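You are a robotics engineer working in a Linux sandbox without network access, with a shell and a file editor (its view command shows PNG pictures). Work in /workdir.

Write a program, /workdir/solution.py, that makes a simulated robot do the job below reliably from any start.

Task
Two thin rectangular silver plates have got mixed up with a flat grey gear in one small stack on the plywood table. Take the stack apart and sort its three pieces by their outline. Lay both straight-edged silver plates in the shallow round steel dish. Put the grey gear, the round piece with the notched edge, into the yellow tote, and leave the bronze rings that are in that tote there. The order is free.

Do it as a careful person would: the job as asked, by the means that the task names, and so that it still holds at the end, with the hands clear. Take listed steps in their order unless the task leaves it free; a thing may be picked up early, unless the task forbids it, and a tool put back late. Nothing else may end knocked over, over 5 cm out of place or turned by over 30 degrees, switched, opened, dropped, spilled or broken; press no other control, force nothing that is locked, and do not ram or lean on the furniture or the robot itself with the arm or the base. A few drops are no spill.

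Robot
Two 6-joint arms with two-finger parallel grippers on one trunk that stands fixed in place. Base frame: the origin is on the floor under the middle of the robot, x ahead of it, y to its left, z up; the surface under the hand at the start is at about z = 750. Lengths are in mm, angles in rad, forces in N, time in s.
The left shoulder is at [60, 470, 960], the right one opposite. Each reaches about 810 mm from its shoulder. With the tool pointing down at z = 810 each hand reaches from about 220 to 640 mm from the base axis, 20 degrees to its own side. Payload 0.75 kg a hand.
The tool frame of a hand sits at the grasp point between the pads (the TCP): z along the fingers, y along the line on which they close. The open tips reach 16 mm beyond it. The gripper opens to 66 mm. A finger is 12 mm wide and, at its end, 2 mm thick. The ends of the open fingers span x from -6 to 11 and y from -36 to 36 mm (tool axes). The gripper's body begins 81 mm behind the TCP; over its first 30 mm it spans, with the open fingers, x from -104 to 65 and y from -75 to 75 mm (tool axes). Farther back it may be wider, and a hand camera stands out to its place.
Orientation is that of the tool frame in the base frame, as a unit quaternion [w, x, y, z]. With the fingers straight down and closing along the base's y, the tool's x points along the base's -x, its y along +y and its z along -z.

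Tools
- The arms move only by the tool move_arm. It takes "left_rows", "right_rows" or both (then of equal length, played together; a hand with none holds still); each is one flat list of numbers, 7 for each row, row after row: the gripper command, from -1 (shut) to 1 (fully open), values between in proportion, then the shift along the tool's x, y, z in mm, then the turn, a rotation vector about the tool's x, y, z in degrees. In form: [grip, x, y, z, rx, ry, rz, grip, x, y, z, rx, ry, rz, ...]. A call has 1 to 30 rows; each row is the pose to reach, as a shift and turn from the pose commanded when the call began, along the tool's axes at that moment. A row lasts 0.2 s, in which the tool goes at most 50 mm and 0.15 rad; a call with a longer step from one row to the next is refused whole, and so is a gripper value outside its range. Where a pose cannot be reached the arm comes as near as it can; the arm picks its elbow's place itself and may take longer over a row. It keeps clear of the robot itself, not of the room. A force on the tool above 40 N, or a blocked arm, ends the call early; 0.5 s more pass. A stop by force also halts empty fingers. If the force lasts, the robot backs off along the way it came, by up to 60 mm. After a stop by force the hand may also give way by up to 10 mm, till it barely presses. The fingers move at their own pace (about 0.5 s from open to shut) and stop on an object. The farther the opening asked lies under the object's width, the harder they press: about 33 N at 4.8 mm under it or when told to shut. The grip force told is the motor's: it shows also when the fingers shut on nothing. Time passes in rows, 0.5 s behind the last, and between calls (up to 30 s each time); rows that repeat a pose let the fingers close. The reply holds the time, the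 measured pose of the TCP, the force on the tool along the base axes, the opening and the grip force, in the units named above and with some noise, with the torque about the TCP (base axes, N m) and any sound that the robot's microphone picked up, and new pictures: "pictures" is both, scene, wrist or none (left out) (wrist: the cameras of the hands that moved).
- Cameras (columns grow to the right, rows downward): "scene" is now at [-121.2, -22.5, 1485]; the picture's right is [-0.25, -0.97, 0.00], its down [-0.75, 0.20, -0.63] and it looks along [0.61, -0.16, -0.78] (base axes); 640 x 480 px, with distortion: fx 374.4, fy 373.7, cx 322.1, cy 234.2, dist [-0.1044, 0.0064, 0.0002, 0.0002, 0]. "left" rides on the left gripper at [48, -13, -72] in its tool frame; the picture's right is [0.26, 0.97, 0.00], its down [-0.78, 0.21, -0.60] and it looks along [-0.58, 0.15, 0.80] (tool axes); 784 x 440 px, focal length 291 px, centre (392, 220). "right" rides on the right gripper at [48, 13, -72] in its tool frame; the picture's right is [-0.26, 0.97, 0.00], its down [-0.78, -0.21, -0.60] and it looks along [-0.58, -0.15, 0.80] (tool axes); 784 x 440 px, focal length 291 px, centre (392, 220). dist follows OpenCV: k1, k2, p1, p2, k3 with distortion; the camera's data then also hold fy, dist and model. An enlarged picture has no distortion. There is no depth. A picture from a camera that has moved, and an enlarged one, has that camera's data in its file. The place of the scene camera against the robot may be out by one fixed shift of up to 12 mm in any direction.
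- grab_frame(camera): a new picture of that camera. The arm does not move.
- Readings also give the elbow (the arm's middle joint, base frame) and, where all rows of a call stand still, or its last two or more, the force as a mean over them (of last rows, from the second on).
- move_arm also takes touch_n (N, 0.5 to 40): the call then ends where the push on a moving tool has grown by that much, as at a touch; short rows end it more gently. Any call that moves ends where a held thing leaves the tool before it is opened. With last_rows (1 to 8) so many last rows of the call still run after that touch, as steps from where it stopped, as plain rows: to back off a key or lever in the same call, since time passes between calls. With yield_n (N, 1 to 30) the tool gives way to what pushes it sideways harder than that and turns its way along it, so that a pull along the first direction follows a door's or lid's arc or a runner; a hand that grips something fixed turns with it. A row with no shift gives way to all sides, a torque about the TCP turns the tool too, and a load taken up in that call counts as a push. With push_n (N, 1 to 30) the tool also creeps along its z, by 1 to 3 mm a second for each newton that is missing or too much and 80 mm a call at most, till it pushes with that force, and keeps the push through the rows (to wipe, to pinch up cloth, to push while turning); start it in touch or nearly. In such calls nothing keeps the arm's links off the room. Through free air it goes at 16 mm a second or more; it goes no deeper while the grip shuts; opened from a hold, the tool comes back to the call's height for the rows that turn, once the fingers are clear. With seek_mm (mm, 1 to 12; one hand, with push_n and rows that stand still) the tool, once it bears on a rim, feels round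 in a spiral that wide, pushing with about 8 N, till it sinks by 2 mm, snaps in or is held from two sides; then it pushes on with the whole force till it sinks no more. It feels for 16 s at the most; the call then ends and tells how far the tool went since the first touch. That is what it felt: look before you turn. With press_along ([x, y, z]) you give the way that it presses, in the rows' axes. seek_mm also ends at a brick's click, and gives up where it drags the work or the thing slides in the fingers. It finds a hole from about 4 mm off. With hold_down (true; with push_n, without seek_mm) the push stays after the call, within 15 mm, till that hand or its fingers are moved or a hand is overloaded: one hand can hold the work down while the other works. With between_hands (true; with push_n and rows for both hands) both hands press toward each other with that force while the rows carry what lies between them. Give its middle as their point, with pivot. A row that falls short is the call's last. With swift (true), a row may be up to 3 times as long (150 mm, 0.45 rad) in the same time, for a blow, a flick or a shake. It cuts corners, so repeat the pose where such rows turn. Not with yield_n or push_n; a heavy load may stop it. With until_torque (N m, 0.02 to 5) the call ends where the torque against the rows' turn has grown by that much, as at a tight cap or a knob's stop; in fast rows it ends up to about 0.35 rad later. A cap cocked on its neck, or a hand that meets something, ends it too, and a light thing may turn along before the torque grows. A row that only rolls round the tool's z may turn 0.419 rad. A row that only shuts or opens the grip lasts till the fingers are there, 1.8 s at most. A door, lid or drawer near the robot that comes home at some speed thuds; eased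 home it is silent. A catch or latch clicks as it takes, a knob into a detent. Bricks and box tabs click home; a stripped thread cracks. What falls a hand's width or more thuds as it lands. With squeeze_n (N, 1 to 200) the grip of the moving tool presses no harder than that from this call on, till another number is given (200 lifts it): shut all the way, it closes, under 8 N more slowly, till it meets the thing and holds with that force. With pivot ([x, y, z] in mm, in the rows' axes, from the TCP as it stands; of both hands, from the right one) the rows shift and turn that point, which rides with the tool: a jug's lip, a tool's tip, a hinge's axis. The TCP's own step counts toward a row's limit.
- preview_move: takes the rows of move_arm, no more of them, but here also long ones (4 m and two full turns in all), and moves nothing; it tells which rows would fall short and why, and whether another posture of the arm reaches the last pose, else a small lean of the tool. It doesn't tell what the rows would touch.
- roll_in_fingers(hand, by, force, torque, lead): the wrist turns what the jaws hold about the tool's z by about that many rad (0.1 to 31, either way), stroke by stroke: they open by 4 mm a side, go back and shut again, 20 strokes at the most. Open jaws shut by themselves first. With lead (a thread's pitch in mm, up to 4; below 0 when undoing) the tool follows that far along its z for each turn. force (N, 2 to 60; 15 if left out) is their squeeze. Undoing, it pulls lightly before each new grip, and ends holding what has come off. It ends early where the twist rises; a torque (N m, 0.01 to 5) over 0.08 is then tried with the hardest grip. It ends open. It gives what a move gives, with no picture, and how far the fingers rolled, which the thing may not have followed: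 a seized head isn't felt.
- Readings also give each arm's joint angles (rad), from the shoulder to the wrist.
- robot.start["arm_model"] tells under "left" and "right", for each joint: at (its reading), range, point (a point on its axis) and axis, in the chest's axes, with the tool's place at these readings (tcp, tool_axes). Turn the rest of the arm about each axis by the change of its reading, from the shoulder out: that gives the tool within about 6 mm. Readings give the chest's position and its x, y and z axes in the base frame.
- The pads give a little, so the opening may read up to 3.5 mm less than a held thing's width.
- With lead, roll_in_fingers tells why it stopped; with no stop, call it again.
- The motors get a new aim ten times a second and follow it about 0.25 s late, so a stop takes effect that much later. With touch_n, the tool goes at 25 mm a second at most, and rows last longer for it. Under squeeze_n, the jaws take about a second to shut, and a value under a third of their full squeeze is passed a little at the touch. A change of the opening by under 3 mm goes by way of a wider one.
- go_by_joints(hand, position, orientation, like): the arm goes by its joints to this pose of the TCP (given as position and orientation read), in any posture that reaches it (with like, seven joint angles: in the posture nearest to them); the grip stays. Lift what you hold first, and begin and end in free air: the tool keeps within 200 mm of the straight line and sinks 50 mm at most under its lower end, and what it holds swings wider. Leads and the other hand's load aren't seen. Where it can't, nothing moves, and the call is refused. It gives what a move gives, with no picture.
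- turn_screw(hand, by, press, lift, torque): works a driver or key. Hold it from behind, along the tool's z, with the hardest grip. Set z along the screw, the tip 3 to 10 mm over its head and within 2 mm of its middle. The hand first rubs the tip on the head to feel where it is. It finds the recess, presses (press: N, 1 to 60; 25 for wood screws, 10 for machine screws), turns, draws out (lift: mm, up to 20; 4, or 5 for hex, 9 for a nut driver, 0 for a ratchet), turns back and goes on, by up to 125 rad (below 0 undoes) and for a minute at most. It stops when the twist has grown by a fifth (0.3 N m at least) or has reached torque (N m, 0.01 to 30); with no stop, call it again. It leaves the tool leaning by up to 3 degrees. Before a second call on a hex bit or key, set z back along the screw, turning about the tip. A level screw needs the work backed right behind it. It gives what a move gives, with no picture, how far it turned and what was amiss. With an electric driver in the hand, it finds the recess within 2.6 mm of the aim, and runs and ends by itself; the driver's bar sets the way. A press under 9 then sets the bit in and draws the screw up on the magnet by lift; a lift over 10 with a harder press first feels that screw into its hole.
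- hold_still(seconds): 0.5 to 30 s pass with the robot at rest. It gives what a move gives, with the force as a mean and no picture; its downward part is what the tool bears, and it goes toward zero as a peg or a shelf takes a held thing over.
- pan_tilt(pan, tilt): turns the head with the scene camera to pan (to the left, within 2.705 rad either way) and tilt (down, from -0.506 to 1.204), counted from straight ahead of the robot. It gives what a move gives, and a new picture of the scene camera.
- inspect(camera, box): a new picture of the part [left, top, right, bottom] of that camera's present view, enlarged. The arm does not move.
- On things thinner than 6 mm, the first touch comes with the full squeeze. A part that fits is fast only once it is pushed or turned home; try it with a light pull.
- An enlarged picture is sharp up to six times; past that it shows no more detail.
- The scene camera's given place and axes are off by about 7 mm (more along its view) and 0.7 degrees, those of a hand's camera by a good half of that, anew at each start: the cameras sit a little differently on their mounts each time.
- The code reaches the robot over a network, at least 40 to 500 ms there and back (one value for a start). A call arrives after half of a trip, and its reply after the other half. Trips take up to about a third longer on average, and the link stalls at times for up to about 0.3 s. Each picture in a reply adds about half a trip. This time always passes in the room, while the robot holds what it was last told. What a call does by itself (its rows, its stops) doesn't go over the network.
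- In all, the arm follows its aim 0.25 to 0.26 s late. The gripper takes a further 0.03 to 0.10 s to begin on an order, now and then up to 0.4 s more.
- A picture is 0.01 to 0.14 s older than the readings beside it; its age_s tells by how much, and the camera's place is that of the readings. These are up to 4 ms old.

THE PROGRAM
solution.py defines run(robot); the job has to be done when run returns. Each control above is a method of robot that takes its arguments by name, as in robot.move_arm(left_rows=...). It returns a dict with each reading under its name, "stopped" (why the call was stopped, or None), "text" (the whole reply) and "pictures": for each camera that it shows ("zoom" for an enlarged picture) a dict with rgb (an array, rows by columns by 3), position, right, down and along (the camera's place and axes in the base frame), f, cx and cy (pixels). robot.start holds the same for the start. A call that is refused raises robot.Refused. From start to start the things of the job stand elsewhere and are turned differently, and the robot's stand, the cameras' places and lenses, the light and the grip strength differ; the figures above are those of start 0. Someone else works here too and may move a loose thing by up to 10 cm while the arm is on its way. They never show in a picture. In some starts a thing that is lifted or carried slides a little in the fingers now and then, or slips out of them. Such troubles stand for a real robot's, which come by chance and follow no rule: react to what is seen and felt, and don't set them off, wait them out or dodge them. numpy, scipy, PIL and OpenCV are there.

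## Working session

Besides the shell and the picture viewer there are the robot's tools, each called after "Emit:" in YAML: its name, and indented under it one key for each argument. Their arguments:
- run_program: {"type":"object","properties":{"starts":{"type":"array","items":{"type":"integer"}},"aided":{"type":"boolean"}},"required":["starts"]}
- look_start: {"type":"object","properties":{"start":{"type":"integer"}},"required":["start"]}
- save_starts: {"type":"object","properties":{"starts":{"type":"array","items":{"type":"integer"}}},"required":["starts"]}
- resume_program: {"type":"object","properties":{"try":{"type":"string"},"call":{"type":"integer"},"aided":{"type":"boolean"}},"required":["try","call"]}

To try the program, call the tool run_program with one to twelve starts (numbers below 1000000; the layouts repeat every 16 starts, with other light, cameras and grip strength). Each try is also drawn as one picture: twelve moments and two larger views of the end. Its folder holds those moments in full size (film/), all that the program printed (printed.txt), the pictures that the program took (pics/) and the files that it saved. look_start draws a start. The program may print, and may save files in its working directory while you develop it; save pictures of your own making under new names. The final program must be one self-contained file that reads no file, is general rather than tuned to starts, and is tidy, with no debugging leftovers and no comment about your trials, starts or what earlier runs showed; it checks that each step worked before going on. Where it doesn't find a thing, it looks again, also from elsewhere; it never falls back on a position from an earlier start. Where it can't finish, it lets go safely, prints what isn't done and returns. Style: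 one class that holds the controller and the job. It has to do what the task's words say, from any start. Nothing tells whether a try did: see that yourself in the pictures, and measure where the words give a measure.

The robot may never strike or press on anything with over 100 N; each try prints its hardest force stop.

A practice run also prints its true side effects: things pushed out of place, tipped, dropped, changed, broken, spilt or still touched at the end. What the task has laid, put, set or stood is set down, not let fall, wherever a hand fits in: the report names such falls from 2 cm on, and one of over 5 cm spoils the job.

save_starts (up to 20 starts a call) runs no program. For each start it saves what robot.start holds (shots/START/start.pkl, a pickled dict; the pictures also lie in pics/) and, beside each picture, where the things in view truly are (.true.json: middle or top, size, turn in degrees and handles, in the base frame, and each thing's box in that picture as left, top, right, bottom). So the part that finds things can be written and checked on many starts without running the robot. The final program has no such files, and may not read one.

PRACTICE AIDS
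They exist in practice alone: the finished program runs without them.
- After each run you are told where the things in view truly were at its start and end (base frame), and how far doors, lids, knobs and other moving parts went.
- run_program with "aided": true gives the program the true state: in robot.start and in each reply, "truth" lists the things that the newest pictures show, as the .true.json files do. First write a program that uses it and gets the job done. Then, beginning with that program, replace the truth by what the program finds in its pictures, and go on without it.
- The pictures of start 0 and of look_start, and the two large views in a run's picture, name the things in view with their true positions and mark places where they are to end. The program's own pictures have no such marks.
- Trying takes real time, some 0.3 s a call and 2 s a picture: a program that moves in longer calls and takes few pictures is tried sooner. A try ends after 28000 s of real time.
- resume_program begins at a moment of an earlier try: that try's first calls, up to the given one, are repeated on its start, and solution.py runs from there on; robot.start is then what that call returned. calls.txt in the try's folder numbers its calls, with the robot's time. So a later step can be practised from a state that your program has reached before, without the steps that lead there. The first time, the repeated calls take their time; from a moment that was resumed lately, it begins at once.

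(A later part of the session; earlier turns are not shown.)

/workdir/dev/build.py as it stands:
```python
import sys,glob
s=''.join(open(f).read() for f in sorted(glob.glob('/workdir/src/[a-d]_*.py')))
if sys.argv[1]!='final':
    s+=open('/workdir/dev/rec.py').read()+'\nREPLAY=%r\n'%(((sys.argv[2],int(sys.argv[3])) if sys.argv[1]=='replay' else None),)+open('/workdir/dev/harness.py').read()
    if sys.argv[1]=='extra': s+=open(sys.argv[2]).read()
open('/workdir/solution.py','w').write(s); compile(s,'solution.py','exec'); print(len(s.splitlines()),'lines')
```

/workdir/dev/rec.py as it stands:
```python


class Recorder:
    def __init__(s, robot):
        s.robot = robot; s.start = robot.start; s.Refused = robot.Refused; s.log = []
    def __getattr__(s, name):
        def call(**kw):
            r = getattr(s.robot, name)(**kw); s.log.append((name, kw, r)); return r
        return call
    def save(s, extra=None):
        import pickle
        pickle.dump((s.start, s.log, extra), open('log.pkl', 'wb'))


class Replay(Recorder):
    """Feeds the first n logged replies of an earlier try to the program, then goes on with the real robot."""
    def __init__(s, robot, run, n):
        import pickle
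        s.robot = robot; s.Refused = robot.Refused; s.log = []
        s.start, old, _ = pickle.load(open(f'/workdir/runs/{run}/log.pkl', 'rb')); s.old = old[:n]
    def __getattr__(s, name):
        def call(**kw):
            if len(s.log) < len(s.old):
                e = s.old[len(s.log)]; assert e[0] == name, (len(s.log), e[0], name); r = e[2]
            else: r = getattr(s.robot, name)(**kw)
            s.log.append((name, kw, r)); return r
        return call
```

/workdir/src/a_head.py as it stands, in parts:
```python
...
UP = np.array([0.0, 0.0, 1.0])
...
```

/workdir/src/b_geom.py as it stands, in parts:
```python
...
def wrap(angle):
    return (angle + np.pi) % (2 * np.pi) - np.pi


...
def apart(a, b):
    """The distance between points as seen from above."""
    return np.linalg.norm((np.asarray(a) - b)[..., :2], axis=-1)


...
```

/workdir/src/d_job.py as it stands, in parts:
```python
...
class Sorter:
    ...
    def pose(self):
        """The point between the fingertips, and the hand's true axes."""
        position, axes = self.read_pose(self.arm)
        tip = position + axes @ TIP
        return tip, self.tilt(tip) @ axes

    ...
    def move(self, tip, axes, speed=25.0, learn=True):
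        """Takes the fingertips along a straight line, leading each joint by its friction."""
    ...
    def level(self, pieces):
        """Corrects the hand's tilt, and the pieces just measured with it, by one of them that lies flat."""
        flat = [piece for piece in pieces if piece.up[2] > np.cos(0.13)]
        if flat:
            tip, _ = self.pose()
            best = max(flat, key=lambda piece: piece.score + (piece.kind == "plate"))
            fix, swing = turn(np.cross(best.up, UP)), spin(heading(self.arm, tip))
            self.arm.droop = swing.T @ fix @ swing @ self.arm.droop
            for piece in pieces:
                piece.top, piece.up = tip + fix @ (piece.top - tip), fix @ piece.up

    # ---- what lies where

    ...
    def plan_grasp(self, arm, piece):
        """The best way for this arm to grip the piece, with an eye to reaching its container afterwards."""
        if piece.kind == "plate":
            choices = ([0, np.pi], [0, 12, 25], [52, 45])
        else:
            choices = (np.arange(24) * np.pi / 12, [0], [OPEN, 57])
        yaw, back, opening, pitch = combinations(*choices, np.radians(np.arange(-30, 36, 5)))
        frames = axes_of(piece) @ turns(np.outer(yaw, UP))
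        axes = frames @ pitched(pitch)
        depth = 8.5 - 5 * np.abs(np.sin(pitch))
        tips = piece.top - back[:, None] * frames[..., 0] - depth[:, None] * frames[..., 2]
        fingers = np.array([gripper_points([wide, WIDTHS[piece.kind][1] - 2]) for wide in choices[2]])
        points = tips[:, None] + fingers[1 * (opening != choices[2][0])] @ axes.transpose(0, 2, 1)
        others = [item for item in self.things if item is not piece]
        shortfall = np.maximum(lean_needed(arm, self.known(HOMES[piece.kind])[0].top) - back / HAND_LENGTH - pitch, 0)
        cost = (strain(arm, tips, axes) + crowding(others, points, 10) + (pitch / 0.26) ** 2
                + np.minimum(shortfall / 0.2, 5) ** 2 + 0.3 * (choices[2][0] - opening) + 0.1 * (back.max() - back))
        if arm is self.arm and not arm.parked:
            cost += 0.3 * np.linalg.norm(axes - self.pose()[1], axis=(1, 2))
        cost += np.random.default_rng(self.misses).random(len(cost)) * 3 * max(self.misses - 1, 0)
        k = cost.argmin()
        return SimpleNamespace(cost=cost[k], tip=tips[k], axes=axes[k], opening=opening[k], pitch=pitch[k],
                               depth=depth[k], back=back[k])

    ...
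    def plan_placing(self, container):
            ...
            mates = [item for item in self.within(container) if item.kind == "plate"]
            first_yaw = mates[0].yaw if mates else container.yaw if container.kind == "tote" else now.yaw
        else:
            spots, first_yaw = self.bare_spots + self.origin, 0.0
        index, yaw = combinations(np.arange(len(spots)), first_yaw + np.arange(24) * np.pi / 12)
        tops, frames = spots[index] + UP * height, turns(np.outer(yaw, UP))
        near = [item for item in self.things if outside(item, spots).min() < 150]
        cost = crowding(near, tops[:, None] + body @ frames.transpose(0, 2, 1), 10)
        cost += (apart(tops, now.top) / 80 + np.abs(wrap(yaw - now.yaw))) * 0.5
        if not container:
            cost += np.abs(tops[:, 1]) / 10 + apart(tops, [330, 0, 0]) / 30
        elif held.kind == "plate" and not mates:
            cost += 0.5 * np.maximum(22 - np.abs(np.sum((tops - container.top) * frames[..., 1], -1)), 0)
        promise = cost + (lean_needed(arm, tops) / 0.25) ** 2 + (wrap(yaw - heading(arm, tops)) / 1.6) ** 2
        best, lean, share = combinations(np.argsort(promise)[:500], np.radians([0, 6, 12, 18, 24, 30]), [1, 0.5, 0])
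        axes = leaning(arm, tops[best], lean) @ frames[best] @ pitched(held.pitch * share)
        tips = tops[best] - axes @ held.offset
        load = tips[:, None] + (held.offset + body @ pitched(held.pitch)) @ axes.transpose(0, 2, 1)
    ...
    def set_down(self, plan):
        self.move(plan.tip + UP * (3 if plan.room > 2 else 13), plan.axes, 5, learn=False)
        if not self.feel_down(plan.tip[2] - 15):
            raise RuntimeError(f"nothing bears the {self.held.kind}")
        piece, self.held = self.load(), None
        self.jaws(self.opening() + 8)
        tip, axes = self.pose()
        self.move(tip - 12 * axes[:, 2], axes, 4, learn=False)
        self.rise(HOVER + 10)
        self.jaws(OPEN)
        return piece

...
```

Emit:
run_program:
  starts: [1]
  aided: true

```text
start 1: the program ran to its end; ended at 266 s after 142 calls; force stops 0; side effects: none; picture: runs/010_start1/film.png
truly, at the start (base frame, mm): lot plate middle [290.0, 50.0, 769.0], turned 0.0 degrees; steel parts dish middle [407.0, 230.0, 771.0], turned 22.0 degrees; spur gear middle [290.0, 50.0, 761.0], turned 0.0 degrees; odd parts tote middle [430.0, -169.0, 775.0], turned 13.0 degrees; lot plate middle [290.0, 50.0, 752.0], turned 0.0 degrees; bronze bush middle [388.0, -120.0, 760.0], turned 36.0 degrees; bronze bush middle [396.0, -177.0, 760.0], turned -10.0 degrees; bronze bush middle [448.0, -109.0, 760.0], turned -2.0 degrees; bronze bush middle [465.0, -161.0, 760.0], turned 7.0 degrees; coil bobbin middle [550.0, 280.0, 768.0], turned 0.0 degrees; bronze bush middle [414.0, -232.0, 760.0], turned 33.0 degrees; bronze bush middle [476.0, -215.0, 760.0], turned 0.0 degrees
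truly, at the end (base frame, mm): lot plate middle [413.0, 250.0, 766.0], turned -13.0 degrees; steel parts dish middle [407.0, 230.0, 771.0], turned 22.0 degrees; spur gear middle [425.0, -144.0, 760.0], turned -35.0 degrees; odd parts tote middle [430.0, -169.0, 775.0], turned 13.0 degrees; lot plate middle [411.0, 203.0, 766.0], turned -10.0 degrees; bronze bush middle [414.0, -232.0, 760.0], turned 33.0 degrees; bronze bush middle [396.0, -177.0, 760.0], turned -10.0 degrees; bronze bush middle [476.0, -215.0, 760.0], turned 0.0 degrees; coil bobbin middle [550.0, 280.0, 768.0], turned 0.0 degrees; bronze bush middle [388.0, -120.0, 760.0], turned 36.0 degrees
3 jaws [0, 6] -> None o 34.6
 220.3 #114 move [[265.2  44.  781.6], A, 5] -> None err [-1.   1.1 -6.6] F [-0.2, 1.7, -8.5] o 34.5
 220.3 #115 measure_load [] -> True [-25.2  -0.   -4.6] -1
 220.3 #115 plan_placing [<dish [413.  227.2 792. ] y-24 t0 s0.86>] -> <plan c4.4 [382.5 209.2 764.1] y-14 t1 room=1.85> 
 223.8 #116 move [[264.2  45.1 808.7], A, 6] -> None err [-0.3  0.8 -3.3] F [-0.4, 1.8, -8.9] o 34.5
 228.1 #117 move [[382.5 209.2 808.7], A, 18] -> None err [ 0.1 -0.4  0.3] F [12.6, -11.2, -6.2] o 34.5
 228.1 #118 measure_load [] -> True [-25.3   0.2  -3.7] -1
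 228.1 #119 look_into [<dish [413.  227.2 792. ] y-24 t0 s0.86>] -> 4.3 <dish [409.  225.7 792. ] y-23 t0 s0.86>[<plate [411.5 244.3 771.5] y167 t0 s0.89>] rings 6
 228.1 #119 plan_placing [<dish [409.  225.7 792. ] y-23 t0 s0.86>] -> <plan c3.2 [378.3 207.4 765.2] y-13 t1 room=2.08> 
 232.3 #120 move [[378.3 207.4 787.2], A, 6] -> None err [-1.1  0.2  0.6] F [-2.3, 4.1, 4.0] o 34.5
 232.3 #121 look_into [<dish [409.  225.7 792. ] y-23 t0 s0.86>] -> 0.7 <dish [409.5 225.3 792. ] y-22 t0 s0.86>[<plate [411.7 243.9 771.5] y168 t0 s0.89>] rings 6
 232.3 #121 plan_placing [<dish [409.5 225.3 792. ] y-22 t0 s0.86>] -> <plan c3.2 [381.7 206.5 765.2] y-12 t1 room=1.43> 
 236.0 #122 move [[381.7 206.5 778.2], A, 5] -> None err [ 2.3 -1.5  1.3] F [-10.5, 8.4, 3.6] o 34.5
 246.6 #131 feel_down [750.2] -> True tip [387.6 203.6 764.2] F [-5.2, 2.9, 12.4]
 248.8 #132 jaws [42.5] -> None o 42.9
 251.4 #133 move [[388.1 203.7 776.8], A, 4] -> None err [ 1.9 -2.3  1.5] F [0.5, -1.3, -8.4] o 42.9
 254.8 #134 move [[390.  201.5 850. ], A, 10.0] -> None err [ 1.6 -1.   0.9] F [-0.5, 0.1, -9.3] o 42.9
 256.4 #135 jaws [66.0] -> None o 66.1
 256.4 #136 look_into [<dish [409.5 225.3 792. ] y-22 t0 s0.86>] -> 1.0 <dish [409.  226.2 792. ] y-24 t0 s0.86>[<plate [416.3 246.7 767. ] y165 t1 s0.79>, <plate [411.8 199.6 766.7] y167 t2 s0.71>] rings 6
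 260.6 #137 move [[ 250.1  423.  1035. ], A, 35] -> None err [-1.7 -0.5  5.3] F [2.0, -2.9, -8.3] o 66.1
 261.9 #139 overview [] -> [view, [<dish [412.8 221.1 792. ] y-1 t0 s0.87>, <tote [ 438.4 -183.5  800. ] y13 t0 s1.17>]] 
 261.9 #142 survey [] -> None [<dish [412.8 221.1 792. ] y-1 t0 s0.87>, <tote [ 438.4 -183.5  800. ] y13 t0 s1.17>, <plate [413.  192.5 771.5] y170 t0 s1.00>, <plate [415.5 239.7 771.5] y166 t0 s0.91>, <gear [ 434.7 -159.1  762. ] y0 t0 s0.94>, <other [568.5 276.  795. ] y0 t0 s1.00>] rings 6 {'plate': 2, 'gear': 1}
Done: all three pieces are sorted.
```

View /workdir/runs/010_start1/film.png

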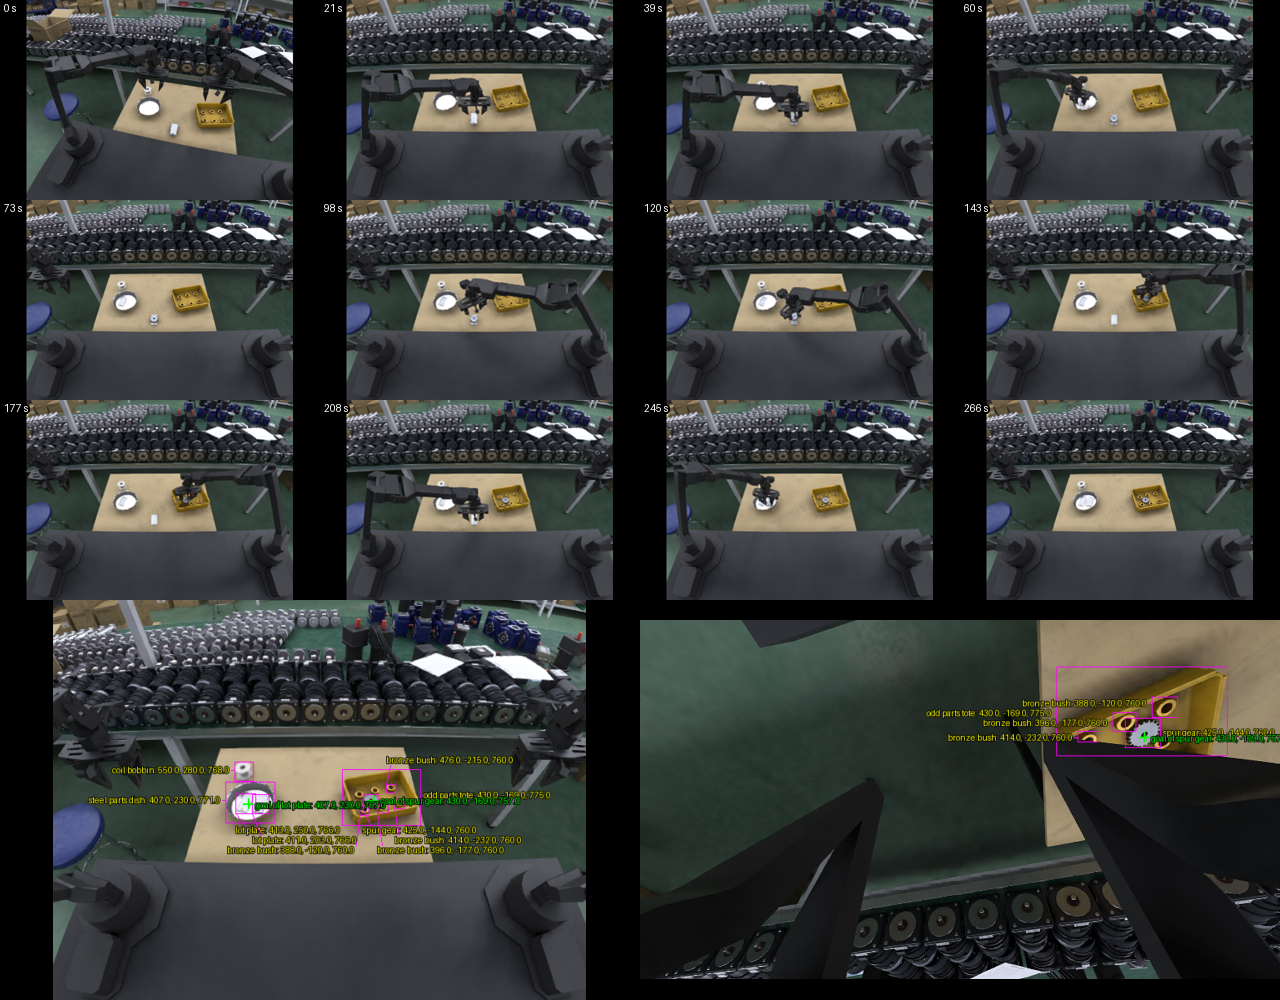

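```bash
cd /workdir; head -75 runs/010_start1/printed.txt | cut -c1-260
```

```text
   0.9 #1 regain [] -> None 
   4.3 #2 move [[ 250.1  423.  1035. ], A, 35] -> None err [-2.6 -1.4  6.8] F [10.4, -4.8, 6.0] o 66.1
   5.3 #3 regain [] -> None 
   9.1 #4 move [[ 250.1 -423.  1035. ], A, 35] -> None err [-2.7 -0.5  5.1] F [10.4, 4.7, 4.2] o 65.8
  10.5 #6 overview [] -> [view, [<dish [412.6 221.2 792. ] y-16 t0 s0.86>, <tote [ 438.4 -183.5  800. ] y13 t0 s1.24>]] 
  10.5 #10 survey [] -> None [<dish [412.6 221.2 792. ] y-16 t0 s0.86>, <tote [ 438.4 -183.5  800. ] y13 t0 s1.24>, <plate [298.8  39.2 764. ] y-0 t0 s0.98>, <other [568.5 276.  795. ] y0 t0 s1.00>] rings 6 {'plate': 0, 'gear': 0}
  10.5 #10 plan_grasp [left, <plate [298.8  39.2 764. ] y-0 t0 s0.98>] -> <plan c0.5 [273.8  39.2 755.5] y-0 t0 opening=52.00 back=25.00 pitch=0.00> 
  10.5 #10 plan_grasp [right, <plate [298.8  39.2 764. ] y-0 t0 s0.98>] -> <plan c25.6 [273.8  39.2 755.5] y-0 t0 opening=52.00 back=25.00 pitch=0.00> 
  10.5 #10 plan_grasp [left, <plate [298.8  39.2 764. ] y-0 t0 s0.98>] -> <plan c0.5 [273.8  39.2 755.5] y-0 t0 opening=52.00 back=25.00 pitch=0.00> 
  20.5 #11 move [[273.8  39.2 840. ], A, 30] -> None err [ 0.3 -2.2 -0.8] F [-8.0, 16.7, -0.2] o 66.1
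  20.5 #12 calibrate [] -> None [ 0.1  1.3 -4.5] True
  20.5 #13 sight_piece [<plate [298.8  39.2 764. ] y-0 t0 s0.98>, 45] -> <plate [289.9  45.7 773.4] y-2 t0 s0.93> droop [ 0.1  1.2 -0. ] all [<plate [289.9  45.7 773.4] y-2 t0 s0.93>]
  20.5 #13 track_neighbours [<plate [289.9  45.7 773.4] y-2 t0 s0.93>] -> None 
  20.5 #13 plan_grasp [left, <plate [289.9  45.7 773.4] y-2 t0 s0.93>] -> <plan c0.5 [264.9  46.7 764.9] y-2 t0 opening=52.00 back=25.00 pitch=0.00> 
  24.7 #14 move [[264.9  46.7 807.9], A, 8] -> None err [ 0.6  1.3 -3.5] F [3.2, -3.6, 4.8] o 51.9
  24.7 #15 sight_piece [<plate [289.9  45.7 773.4] y-2 t0 s0.93>, 20] -> <plate [289.3  44.7 772.8] y-2 t0 s0.88> droop [-0.2  1.2 -0. ] all [<plate [289.3  44.7 772.8] y-2 t0 s0.88>]
  24.7 #15 plan_grasp [left, <plate [289.3  44.7 772.8] y-2 t0 s0.88>] -> <plan c0.5 [264.3  45.6 764.3] y-2 t0 opening=52.00 back=25.00 pitch=0.00> 
  27.5 #16 move [[264.3  45.6 784.3], A, 8] -> None err [-0.2  3.1 -0.3] F [-1.7, 6.6, 4.1] o 51.9
  27.5 #17 sight_piece [<plate [289.3  44.7 772.8] y-2 t0 s0.88>, 20] -> <plate [289.2  44.3 772.3] y-2 t0 s0.90> droop [-0.3  1.1 -0. ] all [<plate [289.2  44.3 772.3] y-2 t0 s0.90>]
  27.5 #17 plan_grasp [left, <plate [289.2  44.3 772.3] y-2 t0 s0.90>] -> <plan c0.5 [264.2  45.3 763.8] y-2 t0 opening=52.00 back=25.00 pitch=0.00> 
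  30.5 #18 move [[264.2  45.3 763.8], A, 5] -> None err [ 1.2 -2.8  1.5] F [-5.9, 14.0, 4.2] o 51.9
  30.5 #18 feel_down [767.3] -> False tip [265.5  42.5 765.3] F [-5.9, 14.0, 4.2]
  32.7 #19 jaws [0, 6] -> None o 35.0
  35.9 #20 move [[266.   42.2 795.4], A, 5] -> None err [ 0.2 -0.6 -1.9] F [0.7, -1.0, -9.5] o 35.0
  35.9 #21 measure_load [] -> True [-25.    0.6  -7.4] 0
  35.9 #21 plan_placing [<dish [403.7 227.8 792. ] y-16 t0 s0.86>] -> <plan c3.0 [373.7 213.5 763.5] y-17 t0 room=6.20> 
  38.7 #22 move [[266.2  41.6 808. ], A, 6] -> None err [ 0.  -0.4  0.1] F [0.7, 1.7, -9.0] o 35.0
  42.9 #23 move [[373.7 213.5 808. ], A, 18] -> None err [3.3 0.5 1.7] F [8.9, -6.9, -7.2] o 35.0
  42.9 #24 measure_load [] -> True [-25.2   1.2  -6.5] 0
  42.9 #25 look_into [<dish [403.7 227.8 792. ] y-16 t0 s0.86>] -> 5.4 <dish [408.7 225.7 792. ] y-15 t0 s0.86>[] rings 6
  42.9 #25 plan_placing [<dish [408.7 225.7 792. ] y-15 t0 s0.86>] -> <plan c1.6 [390.2 252.9 763.5] y-17 t0 room=7.15> 
  42.9 #25 plan_placing [<dish [408.7 225.7 792. ] y-15 t0 s0.86>] -> <plan c1.6 [390.2 252.9 763.5] y-17 t0 room=7.15> 
  46.8 #26 move [[390.2 252.9 808. ], A, 18] -> None err [-0.3 -0.   0.8] F [13.5, -9.9, -5.8] o 35.0
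  46.8 #27 measure_load [] -> True [-25.2   1.3  -6.9] 0
  46.8 #28 look_into [<dish [408.7 225.7 792. ] y-15 t0 s0.86>] -> 1.4 <dish [407.5 226.4 792. ] y-13 t0 s0.86>[] rings 6
  46.8 #28 plan_placing [<dish [407.5 226.4 792. ] y-13 t0 s0.86>] -> <plan c1.3 [389.  253.4 763.5] y-17 t0 room=7.30> 
  51.1 #29 move [[389.  253.4 785.5], A, 6] -> None err [-0.6  0.2  0.6] F [0.4, 0.4, 5.2] o 35.0
  51.1 #30 look_into [<dish [407.5 226.4 792. ] y-13 t0 s0.86>] -> 0.5 <dish [407.8 226.  792. ] y-11 t0 s0.86>[] rings 6
  51.1 #30 plan_placing [<dish [407.8 226.  792. ] y-11 t0 s0.86>] -> <plan c1.3 [389.3 253.  763.5] y-17 t0 room=7.30> 
  54.4 #31 move [[389.3 253.  766.5], A, 5] -> None err [ 0.8 -0.6  0.7] F [0.8, -1.5, 6.2] o 35.0
  57.9 #34 feel_down [748.5] -> True tip [391.  252.2 764.1] F [-0.7, -0.8, 14.5]
  60.4 #35 jaws [43.0] -> None o 42.9
  62.7 #36 move [[391.1 252.3 776.7], A, 4] -> None err [ 1.4 -0.5  0.7] F [-1.3, 2.3, -10.2] o 42.9
  65.7 #37 move [[392.5 251.8 850. ], A, 10.0] -> None err [0.5 0.2 0.1] F [-0.5, 0.6, -10.3] o 42.9
  67.3 #38 jaws [66.0] -> None o 65.9
  67.3 #39 look_into [<dish [407.8 226.  792. ] y-11 t0 s0.86>] -> 1.2 <dish [407.2 227.1 792. ] y-12 t0 s0.86>[<plate [414.7 246.7 765.4] y165 t0 s0.71>] rings 6
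  71.8 #40 move [[ 250.1  423.  1035. ], A, 35] -> None err [-1.6  1.5  6.1] F [2.0, -2.2, -9.0] o 65.9
  73.0 #42 overview [] -> [view, [<dish [412.8 221.1 792. ] y-23 t0 s0.86>, <tote [ 438.4 -183.5  800. ] y13 t0 s1.24>]] 
  73.0 #46 survey [] -> None [<dish [412.8 221.1 792. ] y-23 t0 s0.86>, <tote [ 438.4 -183.5  800. ] y13 t0 s1.24>, <plate [415.4 239.7 771.5] y166 t0 s0.89>, <plate [289.   38.1 764. ] y-0 t0 s0.74>, <gear [296.9  38.5 764. ] y0 t0 s0.66>, <other [568.5 276. 
  73.0 #46 plan_grasp [left, <gear [296.9  38.5 764. ] y0 t0 s0.66>] -> <plan c14.5 [296.9  38.5 758.4] y180 t35 opening=66.00 back=0.00 pitch=0.61> 
  73.0 #46 plan_grasp [right, <gear [296.9  38.5 764. ] y0 t0 s0.66>] -> <plan c1.0 [296.9  38.5 755.9] y-0 t5 opening=66.00 back=0.00 pitch=0.09> 
  73.0 #46 plan_grasp [right, <gear [296.9  38.5 764. ] y0 t0 s0.66>] -> <plan c1.0 [296.9  38.5 755.9] y-0 t5 opening=66.00 back=0.00 pitch=0.09> 
  83.6 #47 move [[289.6  38.5 840. ], A, 30] -> None err [ 0.3  1.8 -0.8] F [-9.2, -24.4, -0.7] o 65.8
  83.6 #48 calibrate [] -> None [-3.5 -1.1  7.4] True
  83.6 #49 sight_piece [<gear [296.9  38.5 764. ] y0 t0 s0.66>, 45] -> <gear [297.3  46.1 766.9] y0 t2 s0.81> droop [ 3.1 -1.5  0. ] all [<plate [415.7 247.2 771.5] y166 t0 s0.89>, <gear [297.3  46.1 766.9] y0 t2 s0.81>, <plate [296.4  46.4 754.5] y-0 t0 s0.71
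  83.6 #49 track_neighbours [<gear [297.3  46.1 766.9] y0 t2 s0.81>] -> None 
  83.6 #49 plan_grasp [right, <gear [297.3  46.1 766.9] y0 t2 s0.81>] -> <plan c1.4 [297.   46.1 758.8] y30 t4 opening=66.00 back=0.00 pitch=0.09> 
  88.1 #50 move [[293.6  42.2 840. ], A, 8] -> None err [-0.4 -0.1  0.3] F [-9.8, -24.7, -1.8] o 65.8
  88.1 #51 sight_piece [<gear [297.3  46.1 766.9] y0 t2 s0.81>, 20] -> <gear [297.4  47.6 766.8] y0 t2 s0.77> droop [ 3.3 -1.4 -0. ] all [<plate [415.7 247.2 771.5] y166 t0 s0.89>, <gear [297.4  47.6 766.8] y0 t2 s0.77>, <plate [296.5  47.9 754.5] y-0 t0 s0.72
  88.1 #51 plan_grasp [right, <gear [297.4  47.6 766.8] y0 t2 s0.77>] -> <plan c1.4 [297.1  47.7 758.7] y30 t4 opening=66.00 back=0.00 pitch=0.09> 
  91.3 #52 move [[295.5  45.2 801.6], A, 8] -> None err [-0.1 -0.  -2.1] F [1.2, 4.0, 4.8] o 65.8
  91.3 #53 sight_piece [<gear [297.4  47.6 766.8] y0 t2 s0.77>, 20] -> <gear [298.2  47.1 766.6] y0 t0 s0.68> droop [ 1.7 -1.5  0. ] all [<plate [415.7 247.2 771.5] y166 t0 s0.89>, <plate [296.5  47.9 754.5] y-0 t0 s0.72>, <gear [298.2  47.1 766.6] y0 t0 s0.68
  91.3 #53 plan_grasp [right, <gear [298.2  47.1 766.6] y0 t0 s0.68>] -> <plan c1.2 [298.2  47.1 758.6] y45 t5 opening=66.00 back=0.00 pitch=0.09> 
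  95.1 #54 move [[293.1  42.  840. ], A, 8] -> None err [ -0.8  -3.6 -10.4] F [5.5, 14.7, -6.4] o 65.8
  95.1 #55 sight_piece [<gear [298.2  47.1 766.6] y0 t0 s0.68>, 20] -> <gear [297.5  48.2 766.1] y0 t2 s0.74> droop [ 3.1 -1.6  0. ] all [<plate [415.7 247.2 771.5] y166 t0 s0.89>, <gear [297.5  48.2 766.1] y0 t2 s0.74>, <plate [296.5  48.5 754.2] y-0 t0 s0.71
  95.1 #55 plan_grasp [right, <gear [297.5  48.2 766.1] y0 t2 s0.74>] -> <plan c1.6 [297.3  48.4 758. ] y30 t5 opening=66.00 back=0.00 pitch=0.09> 
  98.0 #56 move [[293.2  43.2 840. ], A, 8] -> None err [-0.1 -0.3 -0.3] F [-0.1, -1.7, -7.9] o 65.8
  98.0 #57 sight_piece [<gear [297.5  48.2 766.1] y0 t2 s0.74>, 20] -> <gear [296.9  47.5 766.3] y0 t2 s0.76> droop [ 3.2 -1.4 -0. ] all [<plate [415.7 247.2 771.5] y166 t0 s0.89>, <gear [296.9  47.5 766.3] y0 t2 s0.76>, <plate [296.   47.9 754.1] y-0 t0 s0.72
  98.0 #57 plan_grasp [right, <gear [296.9  47.5 766.3] y0 t2 s0.76>] -> <plan c1.3 [296.7  47.6 758.2] y30 t4 opening=66.00 back=0.00 pitch=0.09> 
 101.6 #58 move [[294.9  45.3 801.1], A, 8] -> None err [0.9 2.4 6.1] F [-1.3, -1.5, 5.7] o 65.8
 101.6 #59 sight_piece [<gear [296.9  47.5 766.3] y0 t2 s0.76>, 20] -> <gear [297.4  47.3 766.7] y0 t1 s0.68> droop [ 3.  -1.2 -0. ] all [<plate [415.7 247.2 771.5] y166 t0 s0.89>, <plate [296.5  47.5 754.3] y0 t0 s0.72>, <gear [297.4  47.3 766.7] y0 t1 s0.68>
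 101.6 #59 plan_grasp [right, <gear [297.4  47.3 766.7] y0 t1 s0.68>] -> <plan c1.1 [297.2  47.3 758.6] y30 t4 opening=66.00 back=0.00 pitch=0.09> 
 104.5 #60 move [[296.2  46.3 778.6], A, 8] -> None err [ 2.1 -0.9  0.5] F [-7.5, -19.8, 2.8] o 65.8
 104.5 #61 sight_piece [<gear [297.4  47.3 766.7] y0 t1 s0.68>, 20] -> <gear [297.8  47.5 767. ] y0 t0 s0.67> droop [ 2.5 -1.2 -0. ] all [<plate [415.7 247.2 771.5] y166 t0 s0.89>, <plate [296.5  47.5 754.3] y0 t0 s0.72>, <gear [297.8  47.5 767. ] y0 t0 s0.67>
 104.5 #61 plan_grasp [right, <gear [297.8  47.5 767. ] y0 t0 s0.67>] -> <plan c0.9 [297.8  47.5 758.9] y45 t5 opening=66.00 back=0.00 pitch=0.09> 
```

```bash
cd /workdir; ls -la --time-style=full-iso runs/010_start1 runs/010_start1/pics | awk '{print $7,$9}' | sed -n '1,14p;$p'; python3 - <<'E'
p='src/d_job.py'; s=open(p).read()
s=s.replace('''            cost += 0.3 * np.linalg.norm(axes - self.pose()[1], axis=(1, 2))
''','''            cost += np.minimum(4 * np.linalg.norm(axes - self.pose()[1], axis=(1, 2)), 2)
''')
s=s.replace('''        cost += (apart(tops, now.top) / 80 + np.abs(wrap(yaw - now.yaw))) * 0.5
''','''        change = apart(tops, now.top) / 20 + 4 * np.abs(wrap(yaw - now.yaw))
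        cost += np.minimum(change, 2 + change / 10)
''')
s=s.replace('''                piece.top, piece.up = tip + fix @ (piece.top - tip), fix @ piece.up
''','''                piece.top, piece.up = tip + fix @ (piece.top - tip), fix @ piece.up
                piece.up = UP if piece.up[2] > np.cos(0.07) else piece.up
''')
s=s.replace('''        self.move(plan.tip + UP * (3 if plan.room > 2 else 13), plan.axes, 5, learn=False)
''','''        for height in (3,) if plan.room > 1 else (9, 3):
            self.move(plan.tip + UP * height, plan.axes, 5, learn=False)
            if self.pose()[0][2] > plan.tip[2] + height + 2:
                break
''')
open(p,'w').write(s)
E
python3 dev/build.py dev
```

```text
 
 
08:58:30.812284530 .
08:52:36.636269591 ..
00:00:00.000000000 calls.txt
08:58:30.788284529 film
00:00:00.000000000 film.png
08:58:09.960283651 log.pkl
08:58:09.598182473 pics
08:58:09.864283646 printed.txt
08:52:36.652269592 solution.py
 
 
 
00:00:00.000000000 170_zoom.png
1224 lines
```

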